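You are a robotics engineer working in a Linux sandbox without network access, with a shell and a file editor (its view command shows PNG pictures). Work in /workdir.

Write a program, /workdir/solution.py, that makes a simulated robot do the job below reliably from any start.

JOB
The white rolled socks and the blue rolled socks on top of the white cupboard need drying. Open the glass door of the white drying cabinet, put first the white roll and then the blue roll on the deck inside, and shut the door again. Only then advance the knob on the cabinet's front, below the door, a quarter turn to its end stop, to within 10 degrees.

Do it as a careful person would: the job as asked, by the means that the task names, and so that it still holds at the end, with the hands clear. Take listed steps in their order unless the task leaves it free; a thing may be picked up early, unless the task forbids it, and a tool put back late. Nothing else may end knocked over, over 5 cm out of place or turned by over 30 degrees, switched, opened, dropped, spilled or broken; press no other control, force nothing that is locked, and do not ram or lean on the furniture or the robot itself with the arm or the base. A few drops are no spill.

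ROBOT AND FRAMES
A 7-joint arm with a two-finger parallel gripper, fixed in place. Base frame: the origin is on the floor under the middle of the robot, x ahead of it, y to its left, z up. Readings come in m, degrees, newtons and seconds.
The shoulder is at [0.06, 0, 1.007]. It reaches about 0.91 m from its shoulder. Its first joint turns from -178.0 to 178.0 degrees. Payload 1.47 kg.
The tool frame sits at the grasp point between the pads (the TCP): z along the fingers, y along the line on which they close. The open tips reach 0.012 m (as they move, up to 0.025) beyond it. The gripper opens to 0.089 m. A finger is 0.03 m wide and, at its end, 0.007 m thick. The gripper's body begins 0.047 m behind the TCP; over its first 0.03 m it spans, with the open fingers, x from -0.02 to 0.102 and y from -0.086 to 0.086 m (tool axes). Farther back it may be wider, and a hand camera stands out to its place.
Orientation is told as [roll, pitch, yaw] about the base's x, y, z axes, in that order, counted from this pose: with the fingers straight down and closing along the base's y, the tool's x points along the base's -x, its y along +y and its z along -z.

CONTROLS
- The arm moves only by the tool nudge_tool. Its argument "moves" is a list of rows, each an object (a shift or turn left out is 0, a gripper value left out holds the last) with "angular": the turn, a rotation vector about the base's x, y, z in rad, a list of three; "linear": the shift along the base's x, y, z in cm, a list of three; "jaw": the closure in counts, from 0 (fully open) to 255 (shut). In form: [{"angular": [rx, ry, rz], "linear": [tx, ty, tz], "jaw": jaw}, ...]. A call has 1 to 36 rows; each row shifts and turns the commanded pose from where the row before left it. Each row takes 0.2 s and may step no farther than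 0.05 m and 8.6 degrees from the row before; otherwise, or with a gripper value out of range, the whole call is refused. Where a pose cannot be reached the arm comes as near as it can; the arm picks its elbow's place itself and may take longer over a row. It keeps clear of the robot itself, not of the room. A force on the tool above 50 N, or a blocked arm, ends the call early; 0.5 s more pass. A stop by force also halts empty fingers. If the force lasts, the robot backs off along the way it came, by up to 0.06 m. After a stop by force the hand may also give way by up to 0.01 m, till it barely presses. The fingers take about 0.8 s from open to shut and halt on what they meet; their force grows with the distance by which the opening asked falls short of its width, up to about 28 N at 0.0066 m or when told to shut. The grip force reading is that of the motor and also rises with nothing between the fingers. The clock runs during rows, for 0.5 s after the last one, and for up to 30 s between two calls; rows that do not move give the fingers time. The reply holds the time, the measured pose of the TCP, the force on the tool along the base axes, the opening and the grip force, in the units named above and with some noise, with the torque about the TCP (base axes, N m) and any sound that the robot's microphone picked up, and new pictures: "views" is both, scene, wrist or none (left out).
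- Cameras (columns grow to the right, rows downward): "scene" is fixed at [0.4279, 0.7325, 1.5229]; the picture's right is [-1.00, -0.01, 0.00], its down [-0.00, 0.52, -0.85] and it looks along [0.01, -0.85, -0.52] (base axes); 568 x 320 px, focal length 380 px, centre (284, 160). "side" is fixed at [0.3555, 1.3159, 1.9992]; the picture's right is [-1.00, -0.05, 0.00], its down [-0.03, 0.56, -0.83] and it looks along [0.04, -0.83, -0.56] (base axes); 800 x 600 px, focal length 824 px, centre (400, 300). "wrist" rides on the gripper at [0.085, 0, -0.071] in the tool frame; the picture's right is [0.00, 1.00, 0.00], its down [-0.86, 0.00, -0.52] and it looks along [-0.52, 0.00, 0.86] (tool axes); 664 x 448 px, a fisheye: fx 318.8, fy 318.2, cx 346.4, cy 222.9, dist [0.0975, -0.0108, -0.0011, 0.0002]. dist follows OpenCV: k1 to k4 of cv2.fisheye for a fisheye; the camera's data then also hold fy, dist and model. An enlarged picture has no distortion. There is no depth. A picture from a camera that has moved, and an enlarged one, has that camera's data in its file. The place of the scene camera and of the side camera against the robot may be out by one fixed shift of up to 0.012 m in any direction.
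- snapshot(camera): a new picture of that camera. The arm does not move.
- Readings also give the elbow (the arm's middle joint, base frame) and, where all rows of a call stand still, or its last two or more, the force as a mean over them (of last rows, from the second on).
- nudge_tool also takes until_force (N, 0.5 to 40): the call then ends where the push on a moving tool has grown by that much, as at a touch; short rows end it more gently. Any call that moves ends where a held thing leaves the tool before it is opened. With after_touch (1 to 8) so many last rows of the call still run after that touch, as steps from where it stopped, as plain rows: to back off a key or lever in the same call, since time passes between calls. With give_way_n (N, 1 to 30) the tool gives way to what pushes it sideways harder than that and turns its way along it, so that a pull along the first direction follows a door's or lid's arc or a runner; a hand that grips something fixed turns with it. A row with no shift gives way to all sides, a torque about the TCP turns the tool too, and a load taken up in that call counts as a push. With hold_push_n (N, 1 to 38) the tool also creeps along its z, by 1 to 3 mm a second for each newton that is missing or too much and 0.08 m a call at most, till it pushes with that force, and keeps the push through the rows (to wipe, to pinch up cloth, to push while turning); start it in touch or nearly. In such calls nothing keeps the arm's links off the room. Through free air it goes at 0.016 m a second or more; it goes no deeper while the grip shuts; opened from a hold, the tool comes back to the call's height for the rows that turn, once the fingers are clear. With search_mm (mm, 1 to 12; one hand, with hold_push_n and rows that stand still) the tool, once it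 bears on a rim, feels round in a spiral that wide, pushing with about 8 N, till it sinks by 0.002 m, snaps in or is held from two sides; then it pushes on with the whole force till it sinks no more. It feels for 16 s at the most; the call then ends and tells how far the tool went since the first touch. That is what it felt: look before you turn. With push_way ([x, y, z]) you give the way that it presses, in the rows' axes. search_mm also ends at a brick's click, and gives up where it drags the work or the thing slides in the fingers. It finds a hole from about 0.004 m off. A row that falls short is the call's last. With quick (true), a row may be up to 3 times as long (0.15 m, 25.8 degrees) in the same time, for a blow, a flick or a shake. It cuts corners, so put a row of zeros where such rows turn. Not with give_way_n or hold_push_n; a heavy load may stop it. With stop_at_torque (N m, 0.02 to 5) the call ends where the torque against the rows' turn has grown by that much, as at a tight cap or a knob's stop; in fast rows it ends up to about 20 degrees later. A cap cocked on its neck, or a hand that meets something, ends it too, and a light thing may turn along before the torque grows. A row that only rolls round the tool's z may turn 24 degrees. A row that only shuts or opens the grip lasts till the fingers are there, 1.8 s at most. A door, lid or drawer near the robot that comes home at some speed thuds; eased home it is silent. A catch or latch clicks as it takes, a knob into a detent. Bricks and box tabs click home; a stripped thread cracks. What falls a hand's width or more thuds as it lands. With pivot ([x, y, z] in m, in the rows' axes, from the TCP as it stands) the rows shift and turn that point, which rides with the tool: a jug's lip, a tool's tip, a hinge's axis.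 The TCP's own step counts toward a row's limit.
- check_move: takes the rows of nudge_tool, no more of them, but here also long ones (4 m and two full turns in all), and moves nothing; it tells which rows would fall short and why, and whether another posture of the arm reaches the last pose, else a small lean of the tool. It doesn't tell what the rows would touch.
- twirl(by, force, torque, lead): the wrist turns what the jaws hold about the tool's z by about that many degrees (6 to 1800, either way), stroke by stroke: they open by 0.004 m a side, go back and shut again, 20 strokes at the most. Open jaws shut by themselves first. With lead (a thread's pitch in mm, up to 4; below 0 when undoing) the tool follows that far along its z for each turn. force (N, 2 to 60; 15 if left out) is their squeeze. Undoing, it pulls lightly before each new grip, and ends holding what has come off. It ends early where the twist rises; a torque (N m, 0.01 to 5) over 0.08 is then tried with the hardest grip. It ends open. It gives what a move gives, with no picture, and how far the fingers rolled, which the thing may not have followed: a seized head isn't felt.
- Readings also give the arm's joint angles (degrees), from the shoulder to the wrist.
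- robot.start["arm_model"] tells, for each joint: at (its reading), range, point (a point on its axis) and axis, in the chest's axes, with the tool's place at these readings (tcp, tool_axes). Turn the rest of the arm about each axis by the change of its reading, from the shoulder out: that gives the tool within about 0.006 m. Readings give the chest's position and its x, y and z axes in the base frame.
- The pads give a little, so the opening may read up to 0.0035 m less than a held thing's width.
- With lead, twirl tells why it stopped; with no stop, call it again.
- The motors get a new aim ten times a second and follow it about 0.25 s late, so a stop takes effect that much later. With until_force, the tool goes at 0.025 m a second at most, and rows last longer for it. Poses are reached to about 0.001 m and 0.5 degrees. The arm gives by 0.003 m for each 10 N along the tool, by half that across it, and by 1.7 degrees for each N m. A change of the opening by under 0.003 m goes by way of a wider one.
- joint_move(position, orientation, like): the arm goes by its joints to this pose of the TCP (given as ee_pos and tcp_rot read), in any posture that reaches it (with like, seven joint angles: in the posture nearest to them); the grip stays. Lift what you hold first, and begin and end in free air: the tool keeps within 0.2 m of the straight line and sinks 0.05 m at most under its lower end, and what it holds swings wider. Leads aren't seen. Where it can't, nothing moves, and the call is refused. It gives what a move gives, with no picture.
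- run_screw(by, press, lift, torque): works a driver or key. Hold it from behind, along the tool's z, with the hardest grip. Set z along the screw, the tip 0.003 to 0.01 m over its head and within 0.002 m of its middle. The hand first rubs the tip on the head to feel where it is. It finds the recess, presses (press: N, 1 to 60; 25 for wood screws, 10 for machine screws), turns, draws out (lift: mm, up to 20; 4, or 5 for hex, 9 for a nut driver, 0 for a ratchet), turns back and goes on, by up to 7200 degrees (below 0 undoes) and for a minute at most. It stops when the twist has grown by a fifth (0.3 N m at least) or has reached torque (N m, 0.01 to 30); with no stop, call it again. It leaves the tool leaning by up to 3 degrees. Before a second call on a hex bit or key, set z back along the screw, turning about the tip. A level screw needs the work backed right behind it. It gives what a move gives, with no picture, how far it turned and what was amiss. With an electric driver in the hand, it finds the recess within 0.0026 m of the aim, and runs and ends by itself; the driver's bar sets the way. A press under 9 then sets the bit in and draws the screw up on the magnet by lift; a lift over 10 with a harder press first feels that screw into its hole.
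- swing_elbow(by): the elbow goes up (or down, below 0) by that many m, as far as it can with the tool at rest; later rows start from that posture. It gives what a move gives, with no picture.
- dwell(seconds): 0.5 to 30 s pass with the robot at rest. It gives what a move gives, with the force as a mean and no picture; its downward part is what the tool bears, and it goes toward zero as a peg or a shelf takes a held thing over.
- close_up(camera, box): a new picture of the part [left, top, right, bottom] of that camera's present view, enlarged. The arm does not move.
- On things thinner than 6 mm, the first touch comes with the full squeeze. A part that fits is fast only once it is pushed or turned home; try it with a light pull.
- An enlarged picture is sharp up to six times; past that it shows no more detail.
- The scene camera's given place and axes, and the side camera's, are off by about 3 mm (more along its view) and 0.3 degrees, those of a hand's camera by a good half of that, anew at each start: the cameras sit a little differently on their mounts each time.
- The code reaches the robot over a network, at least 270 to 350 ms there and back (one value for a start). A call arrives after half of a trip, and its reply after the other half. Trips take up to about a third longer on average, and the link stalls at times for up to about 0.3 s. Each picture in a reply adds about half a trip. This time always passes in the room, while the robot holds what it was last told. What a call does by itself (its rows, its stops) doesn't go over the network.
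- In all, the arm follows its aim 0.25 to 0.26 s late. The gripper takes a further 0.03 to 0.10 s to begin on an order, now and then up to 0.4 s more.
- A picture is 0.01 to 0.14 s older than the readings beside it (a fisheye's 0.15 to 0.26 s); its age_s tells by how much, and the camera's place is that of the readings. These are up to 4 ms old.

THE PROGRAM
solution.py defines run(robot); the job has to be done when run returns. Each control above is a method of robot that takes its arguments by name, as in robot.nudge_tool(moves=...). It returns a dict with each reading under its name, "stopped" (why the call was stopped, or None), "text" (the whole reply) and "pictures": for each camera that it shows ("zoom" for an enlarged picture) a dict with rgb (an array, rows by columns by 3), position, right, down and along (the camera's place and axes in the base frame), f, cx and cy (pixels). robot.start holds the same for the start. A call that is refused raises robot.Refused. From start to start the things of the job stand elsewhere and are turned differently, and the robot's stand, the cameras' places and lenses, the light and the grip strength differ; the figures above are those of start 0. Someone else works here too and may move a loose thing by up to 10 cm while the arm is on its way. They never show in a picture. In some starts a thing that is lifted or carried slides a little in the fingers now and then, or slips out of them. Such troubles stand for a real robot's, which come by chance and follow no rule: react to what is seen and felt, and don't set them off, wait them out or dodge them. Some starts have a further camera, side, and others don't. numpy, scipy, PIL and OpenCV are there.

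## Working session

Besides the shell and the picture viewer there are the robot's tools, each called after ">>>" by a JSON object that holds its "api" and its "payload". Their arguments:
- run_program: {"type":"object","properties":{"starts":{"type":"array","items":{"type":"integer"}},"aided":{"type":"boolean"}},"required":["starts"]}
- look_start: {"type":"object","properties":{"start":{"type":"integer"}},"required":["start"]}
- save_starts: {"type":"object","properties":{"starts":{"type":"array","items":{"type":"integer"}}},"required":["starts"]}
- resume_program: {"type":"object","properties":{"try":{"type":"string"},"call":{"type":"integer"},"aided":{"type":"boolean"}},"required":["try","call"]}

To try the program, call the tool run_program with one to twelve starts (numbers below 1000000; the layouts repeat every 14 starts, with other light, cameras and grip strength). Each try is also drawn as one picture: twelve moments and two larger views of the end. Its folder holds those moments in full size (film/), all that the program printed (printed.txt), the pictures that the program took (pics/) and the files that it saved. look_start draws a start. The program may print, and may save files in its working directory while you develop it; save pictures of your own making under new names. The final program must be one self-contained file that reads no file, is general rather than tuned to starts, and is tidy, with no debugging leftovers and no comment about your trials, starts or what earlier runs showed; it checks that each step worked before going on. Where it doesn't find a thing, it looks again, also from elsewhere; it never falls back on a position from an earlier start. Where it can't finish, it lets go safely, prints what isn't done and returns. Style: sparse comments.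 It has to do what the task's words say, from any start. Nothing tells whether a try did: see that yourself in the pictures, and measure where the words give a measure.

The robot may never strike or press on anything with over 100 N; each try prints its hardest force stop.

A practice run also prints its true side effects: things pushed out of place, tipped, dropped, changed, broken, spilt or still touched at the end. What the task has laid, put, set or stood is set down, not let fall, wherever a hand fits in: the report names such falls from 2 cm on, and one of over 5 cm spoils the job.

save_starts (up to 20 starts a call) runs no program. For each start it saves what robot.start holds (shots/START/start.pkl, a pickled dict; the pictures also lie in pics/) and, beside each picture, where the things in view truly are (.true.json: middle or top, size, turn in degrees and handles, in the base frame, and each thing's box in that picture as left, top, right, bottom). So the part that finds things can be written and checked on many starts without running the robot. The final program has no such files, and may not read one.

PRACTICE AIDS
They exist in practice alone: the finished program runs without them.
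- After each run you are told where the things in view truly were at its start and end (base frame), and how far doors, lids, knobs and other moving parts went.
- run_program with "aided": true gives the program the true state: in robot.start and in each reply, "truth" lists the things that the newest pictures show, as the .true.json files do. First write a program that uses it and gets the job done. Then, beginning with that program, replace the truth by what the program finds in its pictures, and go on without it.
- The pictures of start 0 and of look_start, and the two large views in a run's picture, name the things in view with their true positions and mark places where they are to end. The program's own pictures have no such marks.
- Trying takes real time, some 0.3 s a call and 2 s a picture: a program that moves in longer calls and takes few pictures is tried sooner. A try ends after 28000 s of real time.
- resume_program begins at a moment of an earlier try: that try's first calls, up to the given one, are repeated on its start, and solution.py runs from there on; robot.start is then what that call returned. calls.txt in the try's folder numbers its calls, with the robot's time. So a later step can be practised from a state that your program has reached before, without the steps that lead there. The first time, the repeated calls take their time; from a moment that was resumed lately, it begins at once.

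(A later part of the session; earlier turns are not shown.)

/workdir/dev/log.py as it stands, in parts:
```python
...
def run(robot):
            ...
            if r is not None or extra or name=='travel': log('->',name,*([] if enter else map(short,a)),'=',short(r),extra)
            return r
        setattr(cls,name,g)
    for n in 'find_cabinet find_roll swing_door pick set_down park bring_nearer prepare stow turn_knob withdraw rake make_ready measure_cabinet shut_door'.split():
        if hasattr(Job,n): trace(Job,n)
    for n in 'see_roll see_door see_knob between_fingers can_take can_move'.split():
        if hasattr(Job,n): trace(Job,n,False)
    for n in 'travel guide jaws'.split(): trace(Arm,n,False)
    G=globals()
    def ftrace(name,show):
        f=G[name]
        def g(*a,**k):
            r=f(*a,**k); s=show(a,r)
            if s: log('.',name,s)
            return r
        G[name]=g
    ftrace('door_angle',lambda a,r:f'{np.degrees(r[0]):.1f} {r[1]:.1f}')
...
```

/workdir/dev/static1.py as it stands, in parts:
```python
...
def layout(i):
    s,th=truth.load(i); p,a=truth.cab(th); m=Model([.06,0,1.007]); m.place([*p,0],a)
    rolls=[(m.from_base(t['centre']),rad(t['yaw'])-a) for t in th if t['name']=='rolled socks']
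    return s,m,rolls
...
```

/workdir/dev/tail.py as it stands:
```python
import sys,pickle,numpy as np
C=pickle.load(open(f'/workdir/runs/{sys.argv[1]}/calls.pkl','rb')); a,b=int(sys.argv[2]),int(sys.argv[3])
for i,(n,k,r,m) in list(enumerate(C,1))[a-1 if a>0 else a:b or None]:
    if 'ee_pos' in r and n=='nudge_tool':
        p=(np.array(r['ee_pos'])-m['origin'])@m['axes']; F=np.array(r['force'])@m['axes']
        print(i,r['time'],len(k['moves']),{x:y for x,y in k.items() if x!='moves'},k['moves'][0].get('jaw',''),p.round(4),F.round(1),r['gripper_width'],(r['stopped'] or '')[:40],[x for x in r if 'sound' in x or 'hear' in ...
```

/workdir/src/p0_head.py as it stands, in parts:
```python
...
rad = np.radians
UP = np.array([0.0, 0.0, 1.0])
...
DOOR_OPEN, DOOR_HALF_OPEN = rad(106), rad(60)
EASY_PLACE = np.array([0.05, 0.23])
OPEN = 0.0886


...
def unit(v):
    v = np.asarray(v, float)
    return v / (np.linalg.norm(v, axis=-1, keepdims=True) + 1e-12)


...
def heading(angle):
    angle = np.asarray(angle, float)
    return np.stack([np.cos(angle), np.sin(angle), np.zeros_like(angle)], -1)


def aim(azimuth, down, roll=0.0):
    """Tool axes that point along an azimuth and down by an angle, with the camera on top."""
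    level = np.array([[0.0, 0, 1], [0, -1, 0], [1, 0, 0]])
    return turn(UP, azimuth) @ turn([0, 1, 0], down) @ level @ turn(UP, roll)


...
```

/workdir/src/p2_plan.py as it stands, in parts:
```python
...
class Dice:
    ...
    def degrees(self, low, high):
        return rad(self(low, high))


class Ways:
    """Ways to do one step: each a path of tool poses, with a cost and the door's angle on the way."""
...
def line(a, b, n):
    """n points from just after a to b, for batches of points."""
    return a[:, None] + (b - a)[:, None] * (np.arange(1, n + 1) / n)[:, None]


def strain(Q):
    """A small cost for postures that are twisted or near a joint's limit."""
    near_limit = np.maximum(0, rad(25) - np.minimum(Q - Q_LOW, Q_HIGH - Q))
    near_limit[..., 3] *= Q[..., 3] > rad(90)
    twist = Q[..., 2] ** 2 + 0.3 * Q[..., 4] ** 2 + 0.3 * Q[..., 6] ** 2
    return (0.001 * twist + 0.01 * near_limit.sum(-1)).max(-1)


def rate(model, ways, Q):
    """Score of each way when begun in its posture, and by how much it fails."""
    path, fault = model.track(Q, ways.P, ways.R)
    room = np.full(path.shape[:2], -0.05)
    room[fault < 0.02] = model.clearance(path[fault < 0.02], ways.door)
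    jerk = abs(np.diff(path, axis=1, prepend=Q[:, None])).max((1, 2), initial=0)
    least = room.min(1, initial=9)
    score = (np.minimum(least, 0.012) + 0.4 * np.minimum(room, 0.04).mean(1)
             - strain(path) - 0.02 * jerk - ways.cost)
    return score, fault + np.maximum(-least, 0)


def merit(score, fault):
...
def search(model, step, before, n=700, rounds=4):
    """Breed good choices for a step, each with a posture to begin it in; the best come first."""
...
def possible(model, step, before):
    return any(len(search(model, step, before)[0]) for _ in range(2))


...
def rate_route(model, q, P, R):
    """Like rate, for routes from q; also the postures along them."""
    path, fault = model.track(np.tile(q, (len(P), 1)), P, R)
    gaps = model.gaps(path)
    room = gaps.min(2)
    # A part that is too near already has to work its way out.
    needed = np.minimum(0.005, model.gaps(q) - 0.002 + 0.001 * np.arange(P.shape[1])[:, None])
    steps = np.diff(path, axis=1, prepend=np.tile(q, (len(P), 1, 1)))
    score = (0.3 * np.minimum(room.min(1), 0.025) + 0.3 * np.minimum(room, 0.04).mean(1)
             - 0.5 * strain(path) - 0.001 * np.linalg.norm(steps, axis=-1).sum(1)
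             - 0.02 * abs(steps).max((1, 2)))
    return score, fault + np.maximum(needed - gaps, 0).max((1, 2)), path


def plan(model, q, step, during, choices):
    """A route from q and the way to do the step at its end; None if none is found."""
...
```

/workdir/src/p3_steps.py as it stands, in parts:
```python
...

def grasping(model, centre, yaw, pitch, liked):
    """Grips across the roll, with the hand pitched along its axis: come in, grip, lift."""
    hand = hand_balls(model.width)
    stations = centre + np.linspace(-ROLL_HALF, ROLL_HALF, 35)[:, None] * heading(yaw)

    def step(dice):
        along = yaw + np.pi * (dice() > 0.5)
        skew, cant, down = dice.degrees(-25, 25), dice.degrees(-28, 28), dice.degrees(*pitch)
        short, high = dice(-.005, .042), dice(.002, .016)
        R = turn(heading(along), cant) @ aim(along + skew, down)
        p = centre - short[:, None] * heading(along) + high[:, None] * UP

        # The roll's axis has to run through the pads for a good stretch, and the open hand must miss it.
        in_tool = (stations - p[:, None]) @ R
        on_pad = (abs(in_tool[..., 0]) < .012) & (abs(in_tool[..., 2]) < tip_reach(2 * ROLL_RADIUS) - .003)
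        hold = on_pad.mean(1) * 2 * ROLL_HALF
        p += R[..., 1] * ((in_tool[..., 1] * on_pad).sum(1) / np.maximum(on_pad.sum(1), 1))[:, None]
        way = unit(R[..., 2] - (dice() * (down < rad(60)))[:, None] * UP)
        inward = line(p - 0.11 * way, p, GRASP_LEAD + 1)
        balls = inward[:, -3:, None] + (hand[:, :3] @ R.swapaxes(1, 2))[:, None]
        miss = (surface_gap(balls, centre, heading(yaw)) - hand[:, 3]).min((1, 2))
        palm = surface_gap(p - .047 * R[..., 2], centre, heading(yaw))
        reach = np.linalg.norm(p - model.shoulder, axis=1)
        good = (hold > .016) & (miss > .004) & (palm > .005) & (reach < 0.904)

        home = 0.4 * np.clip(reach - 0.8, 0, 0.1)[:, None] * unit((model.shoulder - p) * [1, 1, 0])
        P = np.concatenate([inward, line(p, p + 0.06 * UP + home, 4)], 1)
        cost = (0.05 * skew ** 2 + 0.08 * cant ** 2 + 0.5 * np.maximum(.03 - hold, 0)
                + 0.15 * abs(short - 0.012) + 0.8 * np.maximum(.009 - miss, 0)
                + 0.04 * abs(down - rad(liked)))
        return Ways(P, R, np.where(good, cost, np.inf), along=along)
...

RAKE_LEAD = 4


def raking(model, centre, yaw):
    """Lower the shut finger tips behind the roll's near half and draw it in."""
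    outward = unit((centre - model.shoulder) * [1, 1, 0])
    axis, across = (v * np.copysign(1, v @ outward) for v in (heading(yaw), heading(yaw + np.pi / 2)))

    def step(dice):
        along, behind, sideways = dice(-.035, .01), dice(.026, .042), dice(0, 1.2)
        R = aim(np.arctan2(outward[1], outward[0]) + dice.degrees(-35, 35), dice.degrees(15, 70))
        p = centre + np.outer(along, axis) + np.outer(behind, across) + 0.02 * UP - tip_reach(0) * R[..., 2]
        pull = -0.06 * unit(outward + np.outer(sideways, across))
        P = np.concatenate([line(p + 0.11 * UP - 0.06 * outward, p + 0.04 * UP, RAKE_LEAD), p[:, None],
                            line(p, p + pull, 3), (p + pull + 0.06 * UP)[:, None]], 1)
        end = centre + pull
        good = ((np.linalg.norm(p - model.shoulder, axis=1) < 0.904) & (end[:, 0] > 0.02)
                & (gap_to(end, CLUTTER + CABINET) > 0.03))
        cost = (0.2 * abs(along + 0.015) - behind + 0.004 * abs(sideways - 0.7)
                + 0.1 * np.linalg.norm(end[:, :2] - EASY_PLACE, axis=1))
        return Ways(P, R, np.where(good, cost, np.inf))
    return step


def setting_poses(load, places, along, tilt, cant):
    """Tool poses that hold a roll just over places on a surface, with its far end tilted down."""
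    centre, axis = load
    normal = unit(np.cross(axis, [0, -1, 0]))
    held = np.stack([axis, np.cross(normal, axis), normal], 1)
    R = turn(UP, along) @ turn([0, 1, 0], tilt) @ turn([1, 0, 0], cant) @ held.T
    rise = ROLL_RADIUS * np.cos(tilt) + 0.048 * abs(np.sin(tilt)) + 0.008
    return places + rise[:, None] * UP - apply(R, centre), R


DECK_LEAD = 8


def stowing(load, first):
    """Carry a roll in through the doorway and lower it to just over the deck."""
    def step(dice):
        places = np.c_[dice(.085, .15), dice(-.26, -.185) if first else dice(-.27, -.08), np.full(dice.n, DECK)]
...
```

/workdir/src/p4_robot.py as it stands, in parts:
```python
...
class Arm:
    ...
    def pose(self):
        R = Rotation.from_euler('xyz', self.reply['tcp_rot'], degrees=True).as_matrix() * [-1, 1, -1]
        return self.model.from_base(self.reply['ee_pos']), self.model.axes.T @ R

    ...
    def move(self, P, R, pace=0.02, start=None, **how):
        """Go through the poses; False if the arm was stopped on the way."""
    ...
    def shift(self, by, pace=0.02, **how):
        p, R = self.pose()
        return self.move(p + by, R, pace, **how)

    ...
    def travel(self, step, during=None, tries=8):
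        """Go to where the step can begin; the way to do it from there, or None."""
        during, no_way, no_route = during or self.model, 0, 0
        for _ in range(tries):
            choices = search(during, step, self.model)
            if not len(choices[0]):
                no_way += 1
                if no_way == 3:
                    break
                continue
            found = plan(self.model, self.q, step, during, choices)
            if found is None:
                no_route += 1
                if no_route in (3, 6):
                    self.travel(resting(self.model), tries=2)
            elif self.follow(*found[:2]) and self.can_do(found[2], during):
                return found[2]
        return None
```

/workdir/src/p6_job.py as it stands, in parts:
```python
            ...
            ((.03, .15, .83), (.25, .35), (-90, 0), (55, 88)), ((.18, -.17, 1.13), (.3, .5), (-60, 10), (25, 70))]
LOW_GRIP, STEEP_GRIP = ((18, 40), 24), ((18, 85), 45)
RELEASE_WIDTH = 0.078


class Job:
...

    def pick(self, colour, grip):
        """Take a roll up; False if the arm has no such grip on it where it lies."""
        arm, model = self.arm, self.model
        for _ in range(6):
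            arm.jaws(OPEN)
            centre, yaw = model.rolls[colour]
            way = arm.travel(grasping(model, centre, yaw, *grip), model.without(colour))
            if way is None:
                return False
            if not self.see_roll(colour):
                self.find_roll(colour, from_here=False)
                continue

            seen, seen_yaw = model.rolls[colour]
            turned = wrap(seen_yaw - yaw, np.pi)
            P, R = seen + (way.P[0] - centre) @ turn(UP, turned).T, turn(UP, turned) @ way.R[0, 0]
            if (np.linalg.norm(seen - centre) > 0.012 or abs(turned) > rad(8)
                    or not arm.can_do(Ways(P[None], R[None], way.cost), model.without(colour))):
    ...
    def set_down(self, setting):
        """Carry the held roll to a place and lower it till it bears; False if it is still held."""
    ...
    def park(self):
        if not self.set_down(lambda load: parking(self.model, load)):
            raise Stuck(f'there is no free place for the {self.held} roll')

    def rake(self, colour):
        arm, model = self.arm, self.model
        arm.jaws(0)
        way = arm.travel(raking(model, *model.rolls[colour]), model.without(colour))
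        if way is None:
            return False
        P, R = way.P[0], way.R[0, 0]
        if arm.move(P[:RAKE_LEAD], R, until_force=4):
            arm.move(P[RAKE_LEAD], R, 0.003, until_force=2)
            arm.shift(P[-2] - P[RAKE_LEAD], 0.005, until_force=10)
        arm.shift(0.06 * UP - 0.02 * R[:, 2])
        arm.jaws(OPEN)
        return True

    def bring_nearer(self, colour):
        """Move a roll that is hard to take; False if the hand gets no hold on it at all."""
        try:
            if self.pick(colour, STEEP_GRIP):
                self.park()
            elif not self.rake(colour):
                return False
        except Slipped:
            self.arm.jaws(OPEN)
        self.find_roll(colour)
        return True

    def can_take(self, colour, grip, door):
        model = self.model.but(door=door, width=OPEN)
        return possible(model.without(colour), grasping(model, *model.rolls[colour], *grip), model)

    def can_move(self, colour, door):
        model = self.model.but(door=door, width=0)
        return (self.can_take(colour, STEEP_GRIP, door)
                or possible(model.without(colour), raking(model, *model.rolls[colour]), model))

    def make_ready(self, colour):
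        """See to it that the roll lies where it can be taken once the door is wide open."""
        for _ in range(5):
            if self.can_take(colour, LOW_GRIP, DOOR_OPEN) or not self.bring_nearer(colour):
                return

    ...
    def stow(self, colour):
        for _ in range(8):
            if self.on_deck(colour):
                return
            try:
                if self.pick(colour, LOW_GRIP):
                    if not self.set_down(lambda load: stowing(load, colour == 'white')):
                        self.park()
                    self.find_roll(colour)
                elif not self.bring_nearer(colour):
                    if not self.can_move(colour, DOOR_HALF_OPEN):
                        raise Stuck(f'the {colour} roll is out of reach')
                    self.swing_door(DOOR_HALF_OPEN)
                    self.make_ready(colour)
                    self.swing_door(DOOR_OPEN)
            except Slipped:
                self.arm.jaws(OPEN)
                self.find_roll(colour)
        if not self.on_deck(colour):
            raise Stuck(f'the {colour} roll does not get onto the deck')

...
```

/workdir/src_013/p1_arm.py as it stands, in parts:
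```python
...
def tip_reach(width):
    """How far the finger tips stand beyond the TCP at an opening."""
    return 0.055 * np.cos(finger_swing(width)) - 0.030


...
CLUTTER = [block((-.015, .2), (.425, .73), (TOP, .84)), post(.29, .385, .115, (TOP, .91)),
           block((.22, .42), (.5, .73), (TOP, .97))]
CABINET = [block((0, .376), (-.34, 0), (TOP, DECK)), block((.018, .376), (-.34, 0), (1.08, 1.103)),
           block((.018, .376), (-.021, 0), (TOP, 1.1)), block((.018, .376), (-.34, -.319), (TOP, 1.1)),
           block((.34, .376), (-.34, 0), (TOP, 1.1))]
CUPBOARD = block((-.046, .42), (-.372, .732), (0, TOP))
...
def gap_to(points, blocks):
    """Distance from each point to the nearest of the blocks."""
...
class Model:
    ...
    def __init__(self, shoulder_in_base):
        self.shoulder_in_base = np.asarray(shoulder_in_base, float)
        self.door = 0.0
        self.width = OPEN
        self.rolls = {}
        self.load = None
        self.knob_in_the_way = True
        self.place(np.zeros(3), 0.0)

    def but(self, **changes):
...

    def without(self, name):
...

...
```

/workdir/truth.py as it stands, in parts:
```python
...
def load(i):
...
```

>>> {"api": "run_program", "payload": {"starts": [13,27,41,55,69,83], "aided": true}}

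```text
start 13: the program ran to its end; ended at 36 s after 19 calls; force stops 0; side effects: none; picture: runs/017_start13/film.png
truly, at the start (base frame, m): shoe dryer door middle [0.836, 0.225, 0.985], turned to 0.0 degrees (shut 0.0, open 110.0); rolled socks middle [0.565, 0.637, 0.83], turned 122.0 degrees; rolled socks middle [0.747, 0.612, 0.83], turned -120.0 degrees; shoe dryer knob middle [0.869, 0.172, 0.829], turned to 0.0 degrees (shut 0.0, open 90.0); brown polish lid middle [0.385, 0.697, 0.819], turned -45.0 degrees; brown shoe polish tin middle [0.385, 0.697, 0.81], turned -45.0 degrees
truly, at the end (base frame, m): shoe dryer door middle [0.836, 0.225, 0.985], turned to 0.0 degrees (shut 0.0, open 110.0); rolled socks middle [0.559, 0.645, 0.83], turned 109.0 degrees; rolled socks middle [0.747, 0.612, 0.83], turned -120.0 degrees; shoe dryer knob middle [0.869, 0.172, 0.829], turned to 0.0 degrees (shut 0.0, open 90.0); brown polish lid middle [0.385, 0.697, 0.819], turned -45.0 degrees; brown shoe polish tin middle [0.385, 0.697, 0.81], turned -45.0 degrees; nail brush middle [0.424, 0.806, 0.817], turned -51.0 degrees; neutral polish lid middle [0.325, 0.768, 0.819], turned -45.0 degrees; neutral shoe polish tin middle [0.325, 0.768, 0.81], turned -45.0 degrees; rinsing bowl middle [0.622, 0.834, 0.853], turned -45.0 degrees; top left shoe care cupboard drawer middle [0.415, 0.811, 0.63], slid to 0.0 (shut 0.0, open 0.348); black polish lid middle [0.255, 0.827, 0.819], turned -45.0 degrees; black shoe polish tin middle [0.255, 0.827, 0.81], turned -45.0 degrees; sponge middle [0.339, 0.905, 0.816]; shoe drying cabinet cord middle [0.873, 0.687, 0.825]; shoe care cupboard door middle [0.57, 0.457, 0.425], turned to 0.0 degrees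 (shut 0.0, open 108.0)
truly, parts that move: shoe dryer door turns from 0 (shut) to 110 (open) degrees: 0 at the start, 0 to 0 on the way, 0 at the end; shoe dryer knob turns from 0 (shut) to 90 (open) degrees: 0 at the start, 0 to 0 on the way, 0 at the end; top left shoe care cupboard drawer slides from 0 (shut) to 348 (open) mm: 0 at the start, 0 to 0 on the way, 0 at the end; shoe care cupboard door turns from 0 (shut) to 108 (open) degrees: 0 at the start, 0 to 0 on the way, 0 at the end
sweep -0.012 10 50
down F 0.9 w 0.000 d 0.000 side 0.000 theta 70 tilt 0
0 F 1.1 w 0.000 d 0.002 side 0.008 theta 59 tilt 0
1 F 1.0 w 0.000 d 0.003 side 0.010 theta 57 tilt 0
2 F 1.2 w 0.000 d 0.003 side 0.010 theta 57 tilt 0
3 F 0.7 w 0.000 d 0.003 side 0.010 theta 57 tilt 0
4 F 0.6 w 0.000 d 0.003 side 0.010 theta 57 tilt 0
5 F 0.4 w 0.000 d 0.003 side 0.010 theta 57 tilt 0

start 27: the program ran to its end; ended at 34 s after 19 calls; force stops 0; side effects: none; picture: runs/017_start27/film.png
truly, at the start (base frame, m): shoe dryer door middle [0.836, 0.225, 0.985], turned to 0.0 degrees (shut 0.0, open 110.0); rolled socks middle [0.565, 0.637, 0.83], turned 122.0 degrees; shoe dryer top [0.953, 0.36, 0.864], turned -45.0 degrees; rolled socks middle [0.746, 0.613, 0.83], turned -119.0 degrees; shoe dryer knob middle [0.869, 0.172, 0.829], turned to 0.0 degrees (shut 0.0, open 90.0)
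truly, at the end (base frame, m): shoe dryer door middle [0.836, 0.225, 0.985], turned to 0.0 degrees (shut 0.0, open 110.0); rolled socks middle [0.561, 0.642, 0.83], turned 114.0 degrees; rolled socks middle [0.746, 0.613, 0.83], turned -119.0 degrees; shoe dryer knob middle [0.869, 0.172, 0.829], turned to 0.0 degrees (shut 0.0, open 90.0); brown polish lid middle [0.384, 0.697, 0.819], turned -45.0 degrees; brown shoe polish tin middle [0.384, 0.697, 0.81], turned -45.0 degrees; nail brush middle [0.424, 0.806, 0.817], turned -51.0 degrees; neutral polish lid middle [0.325, 0.768, 0.819], turned -45.0 degrees; neutral shoe polish tin middle [0.325, 0.768, 0.81], turned -45.0 degrees; rinsing bowl middle [0.622, 0.835, 0.853], turned -45.0 degrees; top left shoe care cupboard drawer middle [0.415, 0.811, 0.63], slid to 0.0 (shut 0.0, open 0.348); black polish lid middle [0.254, 0.827, 0.819], turned -45.0 degrees; black shoe polish tin middle [0.254, 0.827, 0.81], turned -45.0 degrees; sponge middle [0.339, 0.905, 0.816]; shoe drying cabinet cord middle [0.873, 0.687, 0.825]; shoe care cupboard door middle [0.569, 0.457, 0.425], turned to 0.0 degrees (shut 0.0, open 108.0)
truly, parts that move: shoe dryer door turns from 0 (shut) to 110 (open) degrees: 0 at the start, 0 to 0 on the way, 0 at the end; shoe dryer knob turns from 0 (shut) to 90 (open) degrees: 0 at the start, 0 to 0 on the way, 0 at the end; top left shoe care cupboard drawer slides from 0 (shut) to 348 (open) mm: 0 at the start, 0 to 0 on the way, 0 at the end; shoe care cupboard door turns from 0 (shut) to 108 (open) degrees: 0 at the start, 0 to 0 on the way, 0 at the end
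sweep -0.012 25 40
down F 0.5 w 0.000 d 0.000 side 0.000 theta 70 tilt 0
0 F 0.8 w 0.000 d 0.001 side 0.006 theta 63 tilt 0
1 F 0.9 w 0.000 d 0.001 side 0.006 theta 62 tilt 0
2 F 1.0 w 0.000 d 0.001 side 0.006 theta 62 tilt 0
3 F 0.4 w 0.000 d 0.001 side 0.006 theta 62 tilt 0
4 F 0.8 w 0.000 d 0.001 side 0.006 theta 62 tilt 0
5 F 0.4 w 0.000 d 0.001 side 0.006 theta 62 tilt 0

start 41: the program ran to its end; ended at 33 s after 19 calls; force stops 0; side effects: none; picture: runs/017_start41/film.png
truly, at the start (base frame, m): shoe dryer door middle [0.836, 0.225, 0.985], turned to 0.0 degrees (shut 0.0, open 110.0); rolled socks middle [0.565, 0.637, 0.83], turned 122.0 degrees; rolled socks middle [0.746, 0.613, 0.83], turned -119.0 degrees; shoe dryer knob middle [0.869, 0.172, 0.829], turned to 0.0 degrees (shut 0.0, open 90.0)
truly, at the end (base frame, m): shoe dryer door middle [0.836, 0.225, 0.985], turned to 0.0 degrees (shut 0.0, open 110.0); rolled socks middle [0.559, 0.644, 0.83], turned 112.0 degrees; rolled socks middle [0.746, 0.613, 0.83], turned -119.0 degrees; shoe dryer knob middle [0.869, 0.172, 0.829], turned to 0.0 degrees (shut 0.0, open 90.0); brown polish lid middle [0.384, 0.697, 0.819], turned -45.0 degrees; brown shoe polish tin middle [0.384, 0.697, 0.81], turned -45.0 degrees; nail brush middle [0.424, 0.806, 0.817], turned -51.0 degrees; neutral polish lid middle [0.325, 0.768, 0.819], turned -45.0 degrees; neutral shoe polish tin middle [0.325, 0.768, 0.81], turned -45.0 degrees; rinsing bowl middle [0.622, 0.835, 0.853], turned -45.0 degrees; top left shoe care cupboard drawer middle [0.415, 0.811, 0.63], slid to 0.0 (shut 0.0, open 0.348); black polish lid middle [0.254, 0.827, 0.819], turned -45.0 degrees; black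 shoe polish tin middle [0.254, 0.827, 0.81], turned -45.0 degrees; sponge middle [0.339, 0.905, 0.816]; shoe drying cabinet cord middle [0.873, 0.687, 0.825]; shoe care cupboard door middle [0.569, 0.457, 0.425], turned to 0.0 degrees (shut 0.0, open 108.0)
truly, parts that move: shoe dryer door turns from 0 (shut) to 110 (open) degrees: 0 at the start, 0 to 0 on the way, 0 at the end; shoe dryer knob turns from 0 (shut) to 90 (open) degrees: 0 at the start, 0 to 0 on the way, 0 at the end; top left shoe care cupboard drawer slides from 0 (shut) to 348 (open) mm: 0 at the start, 0 to 0 on the way, 0 at the end; shoe care cupboard door turns from 0 (shut) to 108 (open) degrees: 0 at the start, 0 to 0 on the way, 0 at the end
sweep -0.004 20 50
down F 0.3 w 0.000 d 0.000 side 0.000 theta 70 tilt 0
0 F 0.6 w 0.000 d 0.002 side 0.008 theta 62 tilt 0
1 F 0.8 w 0.000 d 0.002 side 0.009 theta 60 tilt 0
2 F 0.5 w 0.000 d 0.002 side 0.009 theta 60 tilt 0
3 F 1.1 w 0.000 d 0.002 side 0.009 theta 60 tilt 0
4 F 0.6 w 0.000 d 0.002 side 0.009 theta 60 tilt 0
5 F 0.9 w 0.000 d 0.002 side 0.009 theta 60 tilt 0

start 55: the program ran to its end; ended at 34 s after 19 calls; force stops 0; side effects: none; picture: runs/017_start55/film.png
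truly, at the start (base frame, m): shoe dryer door middle [0.836, 0.225, 0.985], turned to 0.0 degrees (shut 0.0, open 110.0); rolled socks middle [0.565, 0.637, 0.83], turned 122.0 degrees; shoe dryer top [0.953, 0.36, 0.864], turned -45.0 degrees; rolled socks middle [0.746, 0.613, 0.83], turned -119.0 degrees; shoe dryer knob middle [0.869, 0.172, 0.829], turned to 0.0 degrees (shut 0.0, open 90.0)
truly, at the end (base frame, m): shoe dryer door middle [0.836, 0.225, 0.985], turned to 0.0 degrees (shut 0.0, open 110.0); rolled socks middle [0.606, 0.652, 0.83], turned 126.0 degrees; rolled socks middle [0.746, 0.613, 0.83], turned -119.0 degrees; shoe dryer knob middle [0.869, 0.172, 0.829], turned to 0.0 degrees (shut 0.0, open 90.0); brown polish lid middle [0.384, 0.697, 0.819], turned -45.0 degrees; brown shoe polish tin middle [0.384, 0.697, 0.81], turned -45.0 degrees; nail brush middle [0.424, 0.806, 0.817], turned -51.0 degrees; neutral polish lid middle [0.325, 0.768, 0.819], turned -45.0 degrees; neutral shoe polish tin middle [0.325, 0.768, 0.81], turned -45.0 degrees; rinsing bowl middle [0.622, 0.835, 0.853], turned -45.0 degrees; top left shoe care cupboard drawer middle [0.415, 0.811, 0.63], slid to 0.0 (shut 0.0, open 0.348); black polish lid middle [0.254, 0.827, 0.819], turned -45.0 degrees; black shoe polish tin middle [0.254, 0.827, 0.81], turned -45.0 degrees; sponge middle [0.339, 0.905, 0.816]; shoe drying cabinet cord middle [0.873, 0.687, 0.825]; measuring jug middle [0.48, 1.004, 0.872], turned 155.0 degrees
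truly, parts that move: shoe dryer door turns from 0 (shut) to 110 (open) degrees: 0 at the start, 0 to 0 on the way, 0 at the end; shoe dryer knob turns from 0 (shut) to 90 (open) degrees: 0 at the start, 0 to 0 on the way, 0 at the end; top left shoe care cupboard drawer slides from 0 (shut) to 348 (open) mm: 0 at the start, 0 to 0 on the way, 0 at the end; shoe care cupboard door turns from 0 (shut) to 108 (open) degrees: 0 at the start, 0 to 0 on the way, 0 at the end
sweep -0.012 0 30
down F 1.3 w 0.000 d 0.037 side -0.023 theta 74 tilt 0
0 F 0.6 w 0.000 d 0.037 side -0.023 theta 74 tilt 0
1 F 1.8 w 0.000 d 0.037 side -0.023 theta 74 tilt 0
2 F 0.6 w 0.000 d 0.037 side -0.023 theta 74 tilt 0
3 F 0.6 w 0.000 d 0.037 side -0.023 theta 74 tilt 0
4 F 1.1 w 0.000 d 0.037 side -0.023 theta 74 tilt 0
5 F 1.1 w 0.000 d 0.037 side -0.023 theta 74 tilt 0

start 69: the program ran to its end; ended at 27 s after 13 calls; force stops 0; side effects: none; picture: runs/017_start69/film.png
truly, at the start (base frame, m): shoe dryer door middle [0.836, 0.225, 0.985], turned to 0.0 degrees (shut 0.0, open 110.0); rolled socks middle [0.565, 0.637, 0.83], turned 122.0 degrees; rolled socks middle [0.747, 0.612, 0.83], turned -120.0 degrees; shoe dryer knob middle [0.869, 0.172, 0.829], turned to 0.0 degrees (shut 0.0, open 90.0)
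truly, at the end (base frame, m): shoe dryer door middle [0.836, 0.225, 0.985], turned to 0.0 degrees (shut 0.0, open 110.0); rolled socks middle [0.571, 0.654, 0.83], turned 133.0 degrees; rolled socks middle [0.747, 0.612, 0.83], turned -120.0 degrees; shoe dryer knob middle [0.869, 0.172, 0.829], turned to 0.0 degrees (shut 0.0, open 90.0); brown polish lid middle [0.385, 0.697, 0.819], turned -45.0 degrees; brown shoe polish tin middle [0.385, 0.697, 0.81], turned -45.0 degrees; nail brush middle [0.424, 0.806, 0.817], turned -51.0 degrees; rinsing bowl middle [0.622, 0.834, 0.853], turned -45.0 degrees; neutral polish lid middle [0.325, 0.768, 0.819], turned -45.0 degrees; neutral shoe polish tin middle [0.325, 0.768, 0.81], turned -45.0 degrees; top left shoe care cupboard drawer middle [0.415, 0.811, 0.63], slid to 0.0 (shut 0.0, open 0.348); shoe drying cabinet cord middle [0.873, 0.687, 0.825]; black polish lid middle [0.255, 0.827, 0.819], turned -45.0 degrees; black shoe polish tin middle [0.255, 0.827, 0.81], turned -45.0 degrees; sponge middle [0.339, 0.905, 0.816]; shoe drying cabinet plug middle [0.883, 0.769, 0.95], turned -45.0 degrees
truly, parts that move: shoe dryer door turns from 0 (shut) to 110 (open) degrees: 0 at the start, 0 to 0 on the way, 0 at the end; shoe dryer knob turns from 0 (shut) to 90 (open) degrees: 0 at the start, 0 to 0 on the way, 0 at the end; top left shoe care cupboard drawer slides from 0 (shut) to 348 (open) mm: 0 at the start, 0 to 0 on the way, 0 at the end
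pinch 0.01
down F 1.1 w 0.055 d 0.000 side 0.000 theta 70 tilt 0
shut F 0.4 w 0.000 d 0.018 side 0.005 theta 81 tilt 1
0 F 0.8 w 0.000 d 0.017 side 0.006 theta 81 tilt 0
1 F 0.3 w 0.000 d 0.017 side 0.006 theta 81 tilt 0

start 83: the program ran to its end; ended at 27 s after 13 calls; force stops 0; side effects: none; picture: runs/017_start83/film.png
truly, at the start (base frame, m): shoe dryer door middle [0.836, 0.225, 0.985], turned to 0.0 degrees (shut 0.0, open 110.0); rolled socks middle [0.565, 0.637, 0.83], turned 122.0 degrees; shoe dryer top [0.953, 0.36, 0.864], turned -45.0 degrees; rolled socks middle [0.746, 0.613, 0.83], turned -119.0 degrees; shoe dryer knob middle [0.869, 0.172, 0.829], turned to 0.0 degrees (shut 0.0, open 90.0)
truly, at the end (base frame, m): shoe dryer door middle [0.836, 0.225, 0.985], turned to 0.0 degrees (shut 0.0, open 110.0); rolled socks middle [0.577, 0.664, 0.83], turned 139.0 degrees; rolled socks middle [0.746, 0.613, 0.83], turned -119.0 degrees; shoe dryer knob middle [0.869, 0.172, 0.829], turned to 0.0 degrees (shut 0.0, open 90.0); brown polish lid middle [0.384, 0.697, 0.819], turned -45.0 degrees; brown shoe polish tin middle [0.384, 0.697, 0.81], turned -45.0 degrees; nail brush middle [0.424, 0.806, 0.817], turned -51.0 degrees; rinsing bowl middle [0.622, 0.835, 0.853], turned -45.0 degrees; neutral polish lid middle [0.325, 0.768, 0.819], turned -45.0 degrees; neutral shoe polish tin middle [0.325, 0.768, 0.81], turned -45.0 degrees; shoe drying cabinet cord middle [0.873, 0.687, 0.825]; top left shoe care cupboard drawer middle [0.415, 0.811, 0.63], slid to 0.0 (shut 0.0, open 0.348); black polish lid middle [0.254, 0.827, 0.819], turned -45.0 degrees; black shoe polish tin middle [0.254, 0.827, 0.81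], turned -45.0 degrees; sponge middle [0.339, 0.905, 0.816]; shoe drying cabinet plug middle [0.882, 0.77, 0.95], turned -45.0 degrees
truly, parts that move: shoe dryer door turns from 0 (shut) to 110 (open) degrees: 0 at the start, 0 to 0 on the way, 0 at the end; shoe dryer knob turns from 0 (shut) to 90 (open) degrees: 0 at the start, 0 to 0 on the way, 0 at the end; top left shoe care cupboard drawer slides from 0 (shut) to 348 (open) mm: 0 at the start, 0 to 0 on the way, 0 at the end
pinch 0.016
down F 0.8 w 0.055 d 0.001 side 0.001 theta 70 tilt 0
shut F 0.4 w 0.000 d 0.030 side 0.007 theta 87 tilt 2
0 F 0.7 w 0.000 d 0.029 side 0.007 theta 87 tilt 0
1 F 1.1 w 0.000 d 0.029 side 0.007 theta 87 tilt 0
```

```bash
cd /workdir && python - <<'E'
def sub(f,a,b,n=1):
    s=open(f).read(); assert s.count(a)>=1,(f,a); open(f,'w').write(s.replace(a,b,n))
f='src/p3_steps.py'; s=open(f).read()
a=s.index('RAKE_LEAD = 4'); b=s.index('def setting_poses')
s=s[:a]+'''RAKE_LEAD = 4


def raking(model, centre, yaw):
    """Strokes of the shut finger tips on a roll that lies crosswise.

    They hook behind it and draw it in, or else push one corner so that this end comes round to the arm.
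    """
    outward = unit((centre - model.shoulder) * [1, 1, 0])
    across = heading(yaw + np.pi / 2) * np.copysign(1, heading(yaw + np.pi / 2) @ outward)
    crosswise = np.arcsin(min(across @ outward, 1))
    gone = np.linspace(0, 1, 5)

    def step(dice):
        axis = heading(yaw + np.pi * (dice() < 0.5))
        hook, depth, sideways = dice() < 0.5, dice(), dice(0, 1.2)
        along = np.where(hook, dice(-.035, .01), -.058)
        behind = np.where(hook, .026 + .016 * depth, -.012 + .007 * depth)
        R = aim(np.arctan2(outward[1], outward[0]) + dice.degrees(-35, 35), dice.degrees(15, 70))
        tips = centre + along[:, None] * axis + np.outer(behind, across) + np.outer(0.02 * hook, UP)
        p = tips - tip_reach(0) * R[..., 2]

        pull = -0.06 * unit(outward + np.outer(sideways, across))
        swing = min(crosswise - rad(12), rad(36))
        slant = (rad(42) - swing * (gone[:-1] + 0.125))[:, None]
        arc = np.cumsum(swing / 56 * (np.cos(slant) * axis[:, None] - np.sin(slant) * across), 1)
        push = 0.008 * axis[:, None] + np.concatenate([0 * arc[:, :1], arc], 1)
        stroke = p[:, None] + np.where(hook[:, None, None], pull[:, None] * gone[:, None], push)
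        P = np.concatenate([line(p + 0.11 * UP - 0.06 * outward, p + 0.04 * UP, RAKE_LEAD), p[:, None],
                            stroke, stroke[:, -1:] + 0.06 * UP], 1)

        end = centre + np.where(hook[:, None], pull, 0.02 * axis)
        good = ((crosswise > rad(24)) & (axis @ outward > -0.15) & (end[:, 0] > 0.02)
                & (np.linalg.norm(p - model.shoulder, axis=1) < REACH) & (gap_to(end, CLUTTER + CABINET) > 0.03))
        cost = (np.where(hook, 0.2 * abs(along + 0.015) + 0.004 * abs(sideways - 0.7), 0.03) - 0.016 * depth
                - 0.02 * axis @ outward + 0.1 * np.linalg.norm(end[:, :2] - EASY_PLACE, axis=1))
        return Ways(P, R, np.where(good, cost, np.inf))
    return step


'''+s[b:]
open(f,'w').write(s)
sub(f,"def grasping(model, centre, yaw, pitch, liked):","def grasping(model, centre, yaw, pitch, liked, least_hold):")
sub(f,"dice(-.005, .042), dice(.002, .016)","dice(-.005, .058 - least_hold), dice(.002, .016)")
sub(f,"good = (hold > .016) & (miss > .004) & (palm > .005) & (reach < 0.904)","good = (hold > least_hold) & (abs(skew) < 28 * hold) & (miss > .004) & (palm > .005) & (reach < REACH)")
sub('src/p0_head.py',"OPEN = 0.0886\n","OPEN, REACH = 0.0886, 0.904\n")
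f='src/p6_job.py'
sub(f,"LOW_GRIP, STEEP_GRIP = ((18, 40), 24), ((18, 85), 45)","LOW_GRIP, STEEP_GRIP, TIP_GRIP = ((18, 40), 24, .016), ((18, 85), 45, .016), ((12, 35), 24, .006)")
sub(f,'''            arm.move(P[RAKE_LEAD], R, 0.003, until_force=2)
            arm.shift(P[-2] - P[RAKE_LEAD], 0.005, until_force=10)
''','''            arm.move(P[RAKE_LEAD], R, 0.003, until_force=2)
            arm.move(P[RAKE_LEAD + 1:-1] + (arm.pose()[0] - P[RAKE_LEAD]) * UP, R, 0.005, until_force=10)
''')
sub(f,'''            if self.pick(colour, STEEP_GRIP):
                self.park()
            elif not self.rake(colour):
                return False
        except Slipped:''','''            if not (self.pick(colour, STEEP_GRIP) or self.rake(colour) or self.pick(colour, TIP_GRIP)):
                return False
            if self.model.load is not None:
                self.park()
        except Slipped:''')
sub(f,'''        return (self.can_take(colour, STEEP_GRIP, door)
''','''        return (self.can_take(colour, STEEP_GRIP, door) or self.can_take(colour, TIP_GRIP, door)
''')
sub(f,'''        for _ in range(5):
            if self.can_take(colour, LOW_GRIP, DOOR_OPEN)''','''        for _ in range(7):
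            if self.can_take(colour, LOW_GRIP, DOOR_OPEN)''')
E
cd dev; cat > mc2.py <<'E'
from static1 import *
import sys,multiprocessing as mp
def one(a):
    d,th=a; s,m,_=layout(6); v=.17
    c=np.array([m.shoulder[0]+np.sqrt(d*d-.177**2-(v-m.shoulder[1])**2),v,.83]); out=unit((c-m.shoulder)*[1,1,0]); y=np.arctan2(out[1],out[0])+rad(th)
    m.rolls={'a':(c,y)}
    def take(grip,door):
        k=m.but(door=door); return possible(k.without('a'),grasping(k,c,y,*grip),k)
    if take(LOW_GRIP,DOOR_OPEN): return 'low'
    if take(STEEP_GRIP,0.): return 'steep'
    k=m.but(width=0); st=raking(k,c,y); t,Q,sc=search(k.without('a'),st,k)
    if len(t): return 'hook' if t[0,1]<.5 else 'nudge'
    return 'tip' if take(TIP_GRIP,0.) else '-'
if __name__=='__main__':
    D=[.89,.905,.92,.93,.94,.95,.96]; T=[-70,-45,-20,0,15,30,45,60,75,88]
    with mp.Pool(2) as p: R=p.map(one,[(d,t) for d in D for t in T],1)
    print('     ',*[f'{t:6d}' for t in T])
    for i,d in enumerate(D): print(f'{d:.3f}',*[f'{r:>6s}' for r in R[i*len(T):(i+1)*len(T)]])
E
time OMP_NUM_THREADS=1 OPENBLAS_NUM_THREADS=1 timeout 550 python mc2.py
```

```text
         -70    -45    -20      0     15     30     45     60     75     88
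0.890    low    low    low    low    low    low    low  steep  steep   hook
0.905    low    low    low    low    low    low    low  steep   hook  nudge
0.920  nudge    low    low    low    low    low    low  steep  nudge  nudge
0.930  nudge    low    low    low    low    low    low  steep  nudge  nudge
0.940  nudge  nudge    low    low    low    low  nudge  nudge  nudge      -
0.950  nudge  nudge    tip    tip    tip  nudge  nudge  nudge  nudge      -
0.960      -  nudge      -      -      -  nudge  nudge  nudge      -      -
real	0m28.262s
user	0m47.900s
sys	0m2.552s
```

```bash
cd /workdir && cat > dev/slides.py <<'E'
import re,glob,sys,numpy as np
for f in sorted(glob.glob(f'/workdir/runs/{sys.argv[1]}_start*/log.txt')):
    last=None; out=[]
    for l in open(f):
        m=re.search(r'TOOL \[([^\]]*)\] axis \[([^\]]*)\]',l)
        if 'carried raw' in l: last=None
        if m:
            v=np.array(m.group(1).split(),float); a=np.array(m.group(2).split(),float)
            if last is not None and (np.linalg.norm(v-last[0])>.0022 or abs(a@last[1])<.99): out.append(f'{((v-last[0])*1000).round()} {np.degrees(np.arccos(min(1,abs(a@last[1])))):.0f}deg')
            last=v,a
        if 'travel Slipped' in l or 'pick Slipped' in l: out.append('SLIP')
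    if out: print(f.split('/')[-2],*out)
E
python dev/slides.py 008; python dev/slides.py 013; python dev/tail.py 013_start25 50 56; grep -B8 -A6 "Slipped" runs/008_start4/log.txt | cut -c1-190 | head -30
```

```text
008_start4 SLIP
013_start16 [-1.  0.  0.] 9deg
013_start18 [-1. -3.  2.] 9deg
013_start19 [-1.  0. -1.] 11deg
013_start25 SLIP [-6.  1.  1.] 1deg
013_start26 [0. 1. 3.] 9deg [1. 1. 4.] 10deg
50 139.8 1 {} 255 [0.019  0.3373 0.8355] [ 0.  -0.5  2.5] 0.0434  []
51 141.4 4 {}  [0.0178 0.339  0.8936] [-0.1  0.2  0.4] 0.0412  []
53 148.5 20 {}  [-0.0858  0.7014  1.0248] [ 0.9 -1.5 -1.3] 0.0412  []
54 153.4 20 {}  [0.1293 0.3714 1.1123] [-0.3 -0.8 -0.2] 0.0412  []
55 156.7 20 {}  [0.1398 0.1286 1.1862] [-0.6 -1.9  3.1] 0.0 stopped in row 13: the held thing left t ['heard']
56 158.5 1 {} 0 [0.1407 0.1298 1.1798] [-0.2 -0.1  0.4] 0.0889  []
    # 66 truth door 106.2 | roll [ 0.113 -0.244  0.894] -21 | roll [0.163 0.074 0.83 ] -37 | knob 0.0 | drawer 0.0
    . fit_roll ([0.166 0.075 0.83 ] -0.679 0.930 1.020)
    -> between_fingers blue = True 
    -> jaws 0 = 0.044 
  # 69 truth door 106.2 | roll [ 0.113 -0.244  0.894] -21 | roll [0.172 0.073 0.885] -33 TOOL [0.001 0.001 0.021] [0.085, 0.07, 0.059] | knob 0.0 | fan -0.0 | drawer 0.0
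  -> pick = True load ([-0.001  0.     0.017] [0.473 0.    0.881])
  set_down blue Job @ 69
    # 70 t 216.0 F 2.3 w 0.0 stopped in row 24: the held thing left the tool; the commanded pose is now the measured one ['heard: thud']
    !! travel Slipped()
    !! set_down Slipped()
  -> jaws 0.089 = 0.089 
  find_roll blue @ 71
    # 72 truth door 106.2 | roll [ 0.113 -0.244  0.894] -21 | roll [0.223 0.243 0.831] -16 | knob 0.0
    . fit_roll ([0.225 0.247 0.83 ] -0.268 0.981 1.018)
    -> see_roll blue = True [0.225 0.247 0.83 ] -15
  pick blue ((18 40) 24) @ 73
```

```bash
cd /workdir && cat > dev/carry.py <<'E'
import pickle,glob,sys,numpy as np
tot=[]
for d in sorted(glob.glob(f'/workdir/runs/{sys.argv[1]}_start*')):
    C=pickle.load(open(d+'/calls.pkl','rb')); out=[]; cur=None; prev=None
    for n,k,r,m in C:
        if n!='nudge_tool': continue
        if m['load'] is not None and prev is not None:
            P=(np.array(prev)+np.cumsum([np.array(x.get('linear',[0,0,0]))/100 for x in k['moves']],0)-m['origin'])@m['axes']
            cur=P if cur is None else np.r_[cur,P]
        elif cur is not None:
            void=(cur[:,0]<-.05)|(cur[:,1]>.72); L=np.linalg.norm(np.diff(cur,axis=0),axis=1).sum()
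            out.append(f'rows {len(cur):3d} void {void.sum():3d} len {L:.2f} zmax {cur[:,2].max():.2f}'); tot.append((len(cur),void.sum(),L)); cur=None
        prev=r['ee_pos']
    print(f"{d.split('start')[-1]:>5s}",' | '.join(out))
print(np.mean(tot,0))
E
python dev/carry.py 013
```

```text
   11 rows  79 void  15 len 1.40 zmax 1.31 | rows 139 void  59 len 2.48 zmax 1.34
   14 rows  85 void  17 len 1.45 zmax 1.18 | rows  74 void  25 len 1.35 zmax 1.26
   16 rows 111 void  31 len 1.43 zmax 1.36 | rows 120 void  25 len 1.55 zmax 1.21
   17 rows 118 void  36 len 1.85 zmax 1.35 | rows 115 void  37 len 2.09 zmax 1.46
   18 rows 104 void  24 len 1.77 zmax 1.38 | rows 122 void  46 len 1.95 zmax 1.42
   19 rows  87 void  37 len 1.48 zmax 1.23 | rows 108 void  32 len 1.67 zmax 1.31
   21 rows  81 void  20 len 1.40 zmax 1.34 | rows  97 void  27 len 1.86 zmax 1.51
   22 rows 101 void  23 len 1.78 zmax 1.57 | rows  80 void  16 len 1.30 zmax 1.16
   25 rows  64 void   8 len 1.37 zmax 1.25 | rows  85 void   7 len 1.27 zmax 1.24 | rows 155 void  41 len 2.58 zmax 1.25
   26 rows  91 void  18 len 1.68 zmax 1.19 | rows 103 void  32 len 1.87 zmax 1.26
   27 rows 150 void  94 len 2.50 zmax 1.76 | rows  89 void  27 len 1.51 zmax 1.27
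    8 rows  90 void  34 len 1.55 zmax 1.32 | rows  72 void  17 len 1.09 zmax 1.16
[100.8         29.92         1.68907424]
```

```bash
cd /workdir/dev && sed -i 's/^G=globals()/import lib; G=vars(lib)/; s/r\[.text.\]\[:110\]/r["text"][-330:]/' fake.py && time OMP_NUM_THREADS=1 OPENBLAS_NUM_THREADS=1 timeout 570 python fake.py "[0,2]" v
```

```text
2 [-0.552  0.157] 45 [0.025 0.134] -69 [0.156 0.217] 85 t 306 cpu 19 least 0.004 [ 0.034 -0.119  0.924] n 2 len 2.90 noroute 0 noway 0 
0 [-0.534  0.2  ] 0 [0.009 0.328] 43 [0.063 0.198] -45 t 327 cpu 19 least 0.008 [ 0.043 -0.231  0.92 ] n 2 len 2.82 noroute 0 noway 0 
ok 2 / 2 t 316.400 cpu 19.210 least 0.006 n 2.000 len 2.864 void 0.749 top 1.314 noroute 0.000 noway 0.000 plans 12.000
real	0m19.888s
user	0m38.334s
sys	0m0.522s
```

```bash
cd /workdir/dev && time OMP_NUM_THREADS=1 OPENBLAS_NUM_THREADS=1 timeout 575 python fake.py "range(44)"
```

```text
1 [-0.752  0.158] 45 [0.063 0.243] 45 [0.262 0.234] -5 t 160 cpu 11 least 0.005 [-0.318  0.074  1.289] n 1 len 1.36 noroute 0 noway 29 Stopped: the blue roll is out of reach. Not done: put the blue roll on the deck; shut the door; turn the knob.
22 [-0.384  0.4  ] 0 [0.009 0.219] 19 [0.153 0.21 ] 54 t 401 cpu 42 least 0.004 [ 0.074 -0.231  0.911] n 3 len 5.13 noroute 5 noway 2 
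26 [-0.352  0.392] -45 [0.099 0.242] -60 [0.1   0.107] 1 t 341 cpu 32 least -0.000 [ 0.073 -0.101  0.913] n 2 len 3.45 noroute 4 noway 0 
35 [-0.602  0.392] -45 [0.029 0.344] -26 [0.105 0.225] -72 t 361 cpu 28 least 0.003 [ 0.066 -0.182  0.912] n 2 len 2.90 noroute 0 noway 3 Stopped: there is no free way to the knob. Not done: turn the knob.
ok 42 / 44 t 331.586 cpu 22.697 least 0.005 n 2.190 len 3.504 void 1.101 top 1.345 noroute 0.476 noway 0.595 plans 13.071
real	8m27.024s
user	16m27.017s
sys	0m5.929s
```

```bash
cd /workdir && cp -r src src_018 && python - <<'E'
def sub(f,a,b,n=1):
    s=open(f).read(); assert s.count(a)>=1,(f,a); open(f,'w').write(s.replace(a,b,n))
sub('src/p1_arm.py',"        self.knob_in_the_way = True\n","        self.knob_in_the_way = True\n        self.handy = []  # sets of postures that a step should lie near to\n")
f='src/p2_plan.py'
sub(f,'''             - strain(path) - 0.02 * jerk - ways.cost)
''','''             - strain(path) - 0.02 * jerk - ways.cost)
    for postures in model.handy:
        score -= 0.003 * np.linalg.norm(Q[:, None] - postures, axis=-1).min(1)
''')
sub(f,'''    return score, fault + np.maximum(needed - gaps, 0).max((1, 2)), path
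''','''    if model.load is not None:
        # Carry by a short, low way, and over the furniture where that can be.
        over_floor = gap_to(P * [1, 1, 0], [CUPBOARD]) > 0.005
        care = 0.012 + 0.012 * over_floor + 0.06 * np.maximum(P[..., 2] - 1.2, 0)
        score -= (care[:, 1:] * np.linalg.norm(np.diff(P, axis=1), axis=-1)).sum(1)
    return score, fault + np.maximum(needed - gaps, 0).max((1, 2)), path
''')
f='src/p4_robot.py'
sub(f,'''            choices = search(during, step, self.model)
''','''            goal = during.but(handy=[] if no_way or no_route else [*during.handy, self.q[None]])
            choices = search(goal, step, self.model)
''')
sub(f,"found = plan(self.model, self.q, step, during, choices)","found = plan(self.model, self.q, step, goal, choices)")
f='src/p6_job.py'
sub(f,"    def pick(self, colour, grip):","    def pick(self, colour, grip, handy=()):")
sub(f,"model.without(colour))\n            if way is None:\n                return False\n            if not self.see_roll","model.without(colour).but(handy=handy))\n            if way is None:\n                return False\n            if not self.see_roll")
sub(f,'''            try:
                if self.pick(colour, LOW_GRIP):
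                    if not self.set_down(lambda load: stowing(load, colour == 'white')):''','''            loaded = self.model.but(load=USUAL_LOAD, width=RELEASE_WIDTH)
            doorway = search(loaded, stowing(USUAL_LOAD, colour == 'white'), loaded, rounds=2)[1]
            try:
                if self.pick(colour, LOW_GRIP, [doorway] if len(doorway) else []):
                    if not self.set_down(lambda load: stowing(load, colour == 'white')):''')
sub(f,"RELEASE_WIDTH = 0.078\n","RELEASE_WIDTH = 0.078\nUSUAL_LOAD = np.array([.003, 0, .02]), unit([.45, 0, .89])\n")
E
cd dev; time OMP_NUM_THREADS=1 OPENBLAS_NUM_THREADS=1 timeout 575 python fake.py "range(44)"
```

```text
1 [-0.752  0.158] 45 [0.063 0.243] 45 [0.262 0.234] -5 t 153 cpu 12 least 0.002 [ 0.051 -0.196  0.926] n 1 len 1.37 noroute 0 noway 29 Stopped: the blue roll is out of reach. Not done: put the blue roll on the deck; shut the door; turn the knob.
4 [-0.494  0.34 ] 90 [0.007 0.1  ] 68 [0.161 0.076] -37 t 274 cpu 41 least 0.005 [ 0.057 -0.106  0.909] n 2 len 3.16 noroute 8 noway 0 Stopped: there is no free way to the knob. Not done: turn the knob.
15 [-0.534  0.4  ] 0 [0.008 0.224] -64 [0.129 0.157] -8 t 318 cpu 40 least 0.005 [ 0.063 -0.108  0.909] n 2 len 3.56 noroute 6 noway 0 
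18 [-0.402  0.392] -45 [0.015 0.341] 12 [0.116 0.225] -4 t 320 cpu 37 least 0.001 [ 0.074 -0.22   0.909] n 2 len 2.39 noroute 5 noway 0 
22 [-0.384  0.4  ] 0 [0.009 0.219] 19 [0.153 0.21 ] 54 t 500 cpu 69 least 0.000 [ 0.078 -0.088  0.91 ] n 7 len 4.72 noroute 10 noway 19 
32 [-0.702  0.208] 45 [0.126 0.166] -32 [0.148 0.3  ] -7 t 306 cpu 18 least -0.028 [-0.308 -0.075  1.029] n 2 len 2.70 noroute 1 noway 0 
33 [-0.702  0.208] 45 [0.13  0.161] 46 [0.054 0.292] 59 t 338 cpu 22 least -0.028 [-0.308 -0.075  1.03 ] n 3 len 4.08 noroute 1 noway 2 
35 [-0.602  0.392] -45 [0.029 0.344] -26 [0.105 0.225] -72 t 270 cpu 19 least 0.002 [ 0.067 -0.18   0.912] n 2 len 3.33 noroute 0 noway 4 Stopped: there is no free way to the knob. Not done: turn the knob.
42 [-0.584  0.25 ] 0 [0.023 0.188] -23 [0.167 0.245] 58 t 320 cpu 27 least -0.005 [0.164 0.259 0.934] n 2 len 4.10 noroute 1 noway 0 
ok 41 / 44 t 316.122 cpu 22.405 least 0.001 n 2.268 len 3.074 void 0.899 top 1.282 noroute 0.976 noway 0.927 plans 13.805
real	8m21.869s
user	16m25.316s
sys	0m5.885s
```

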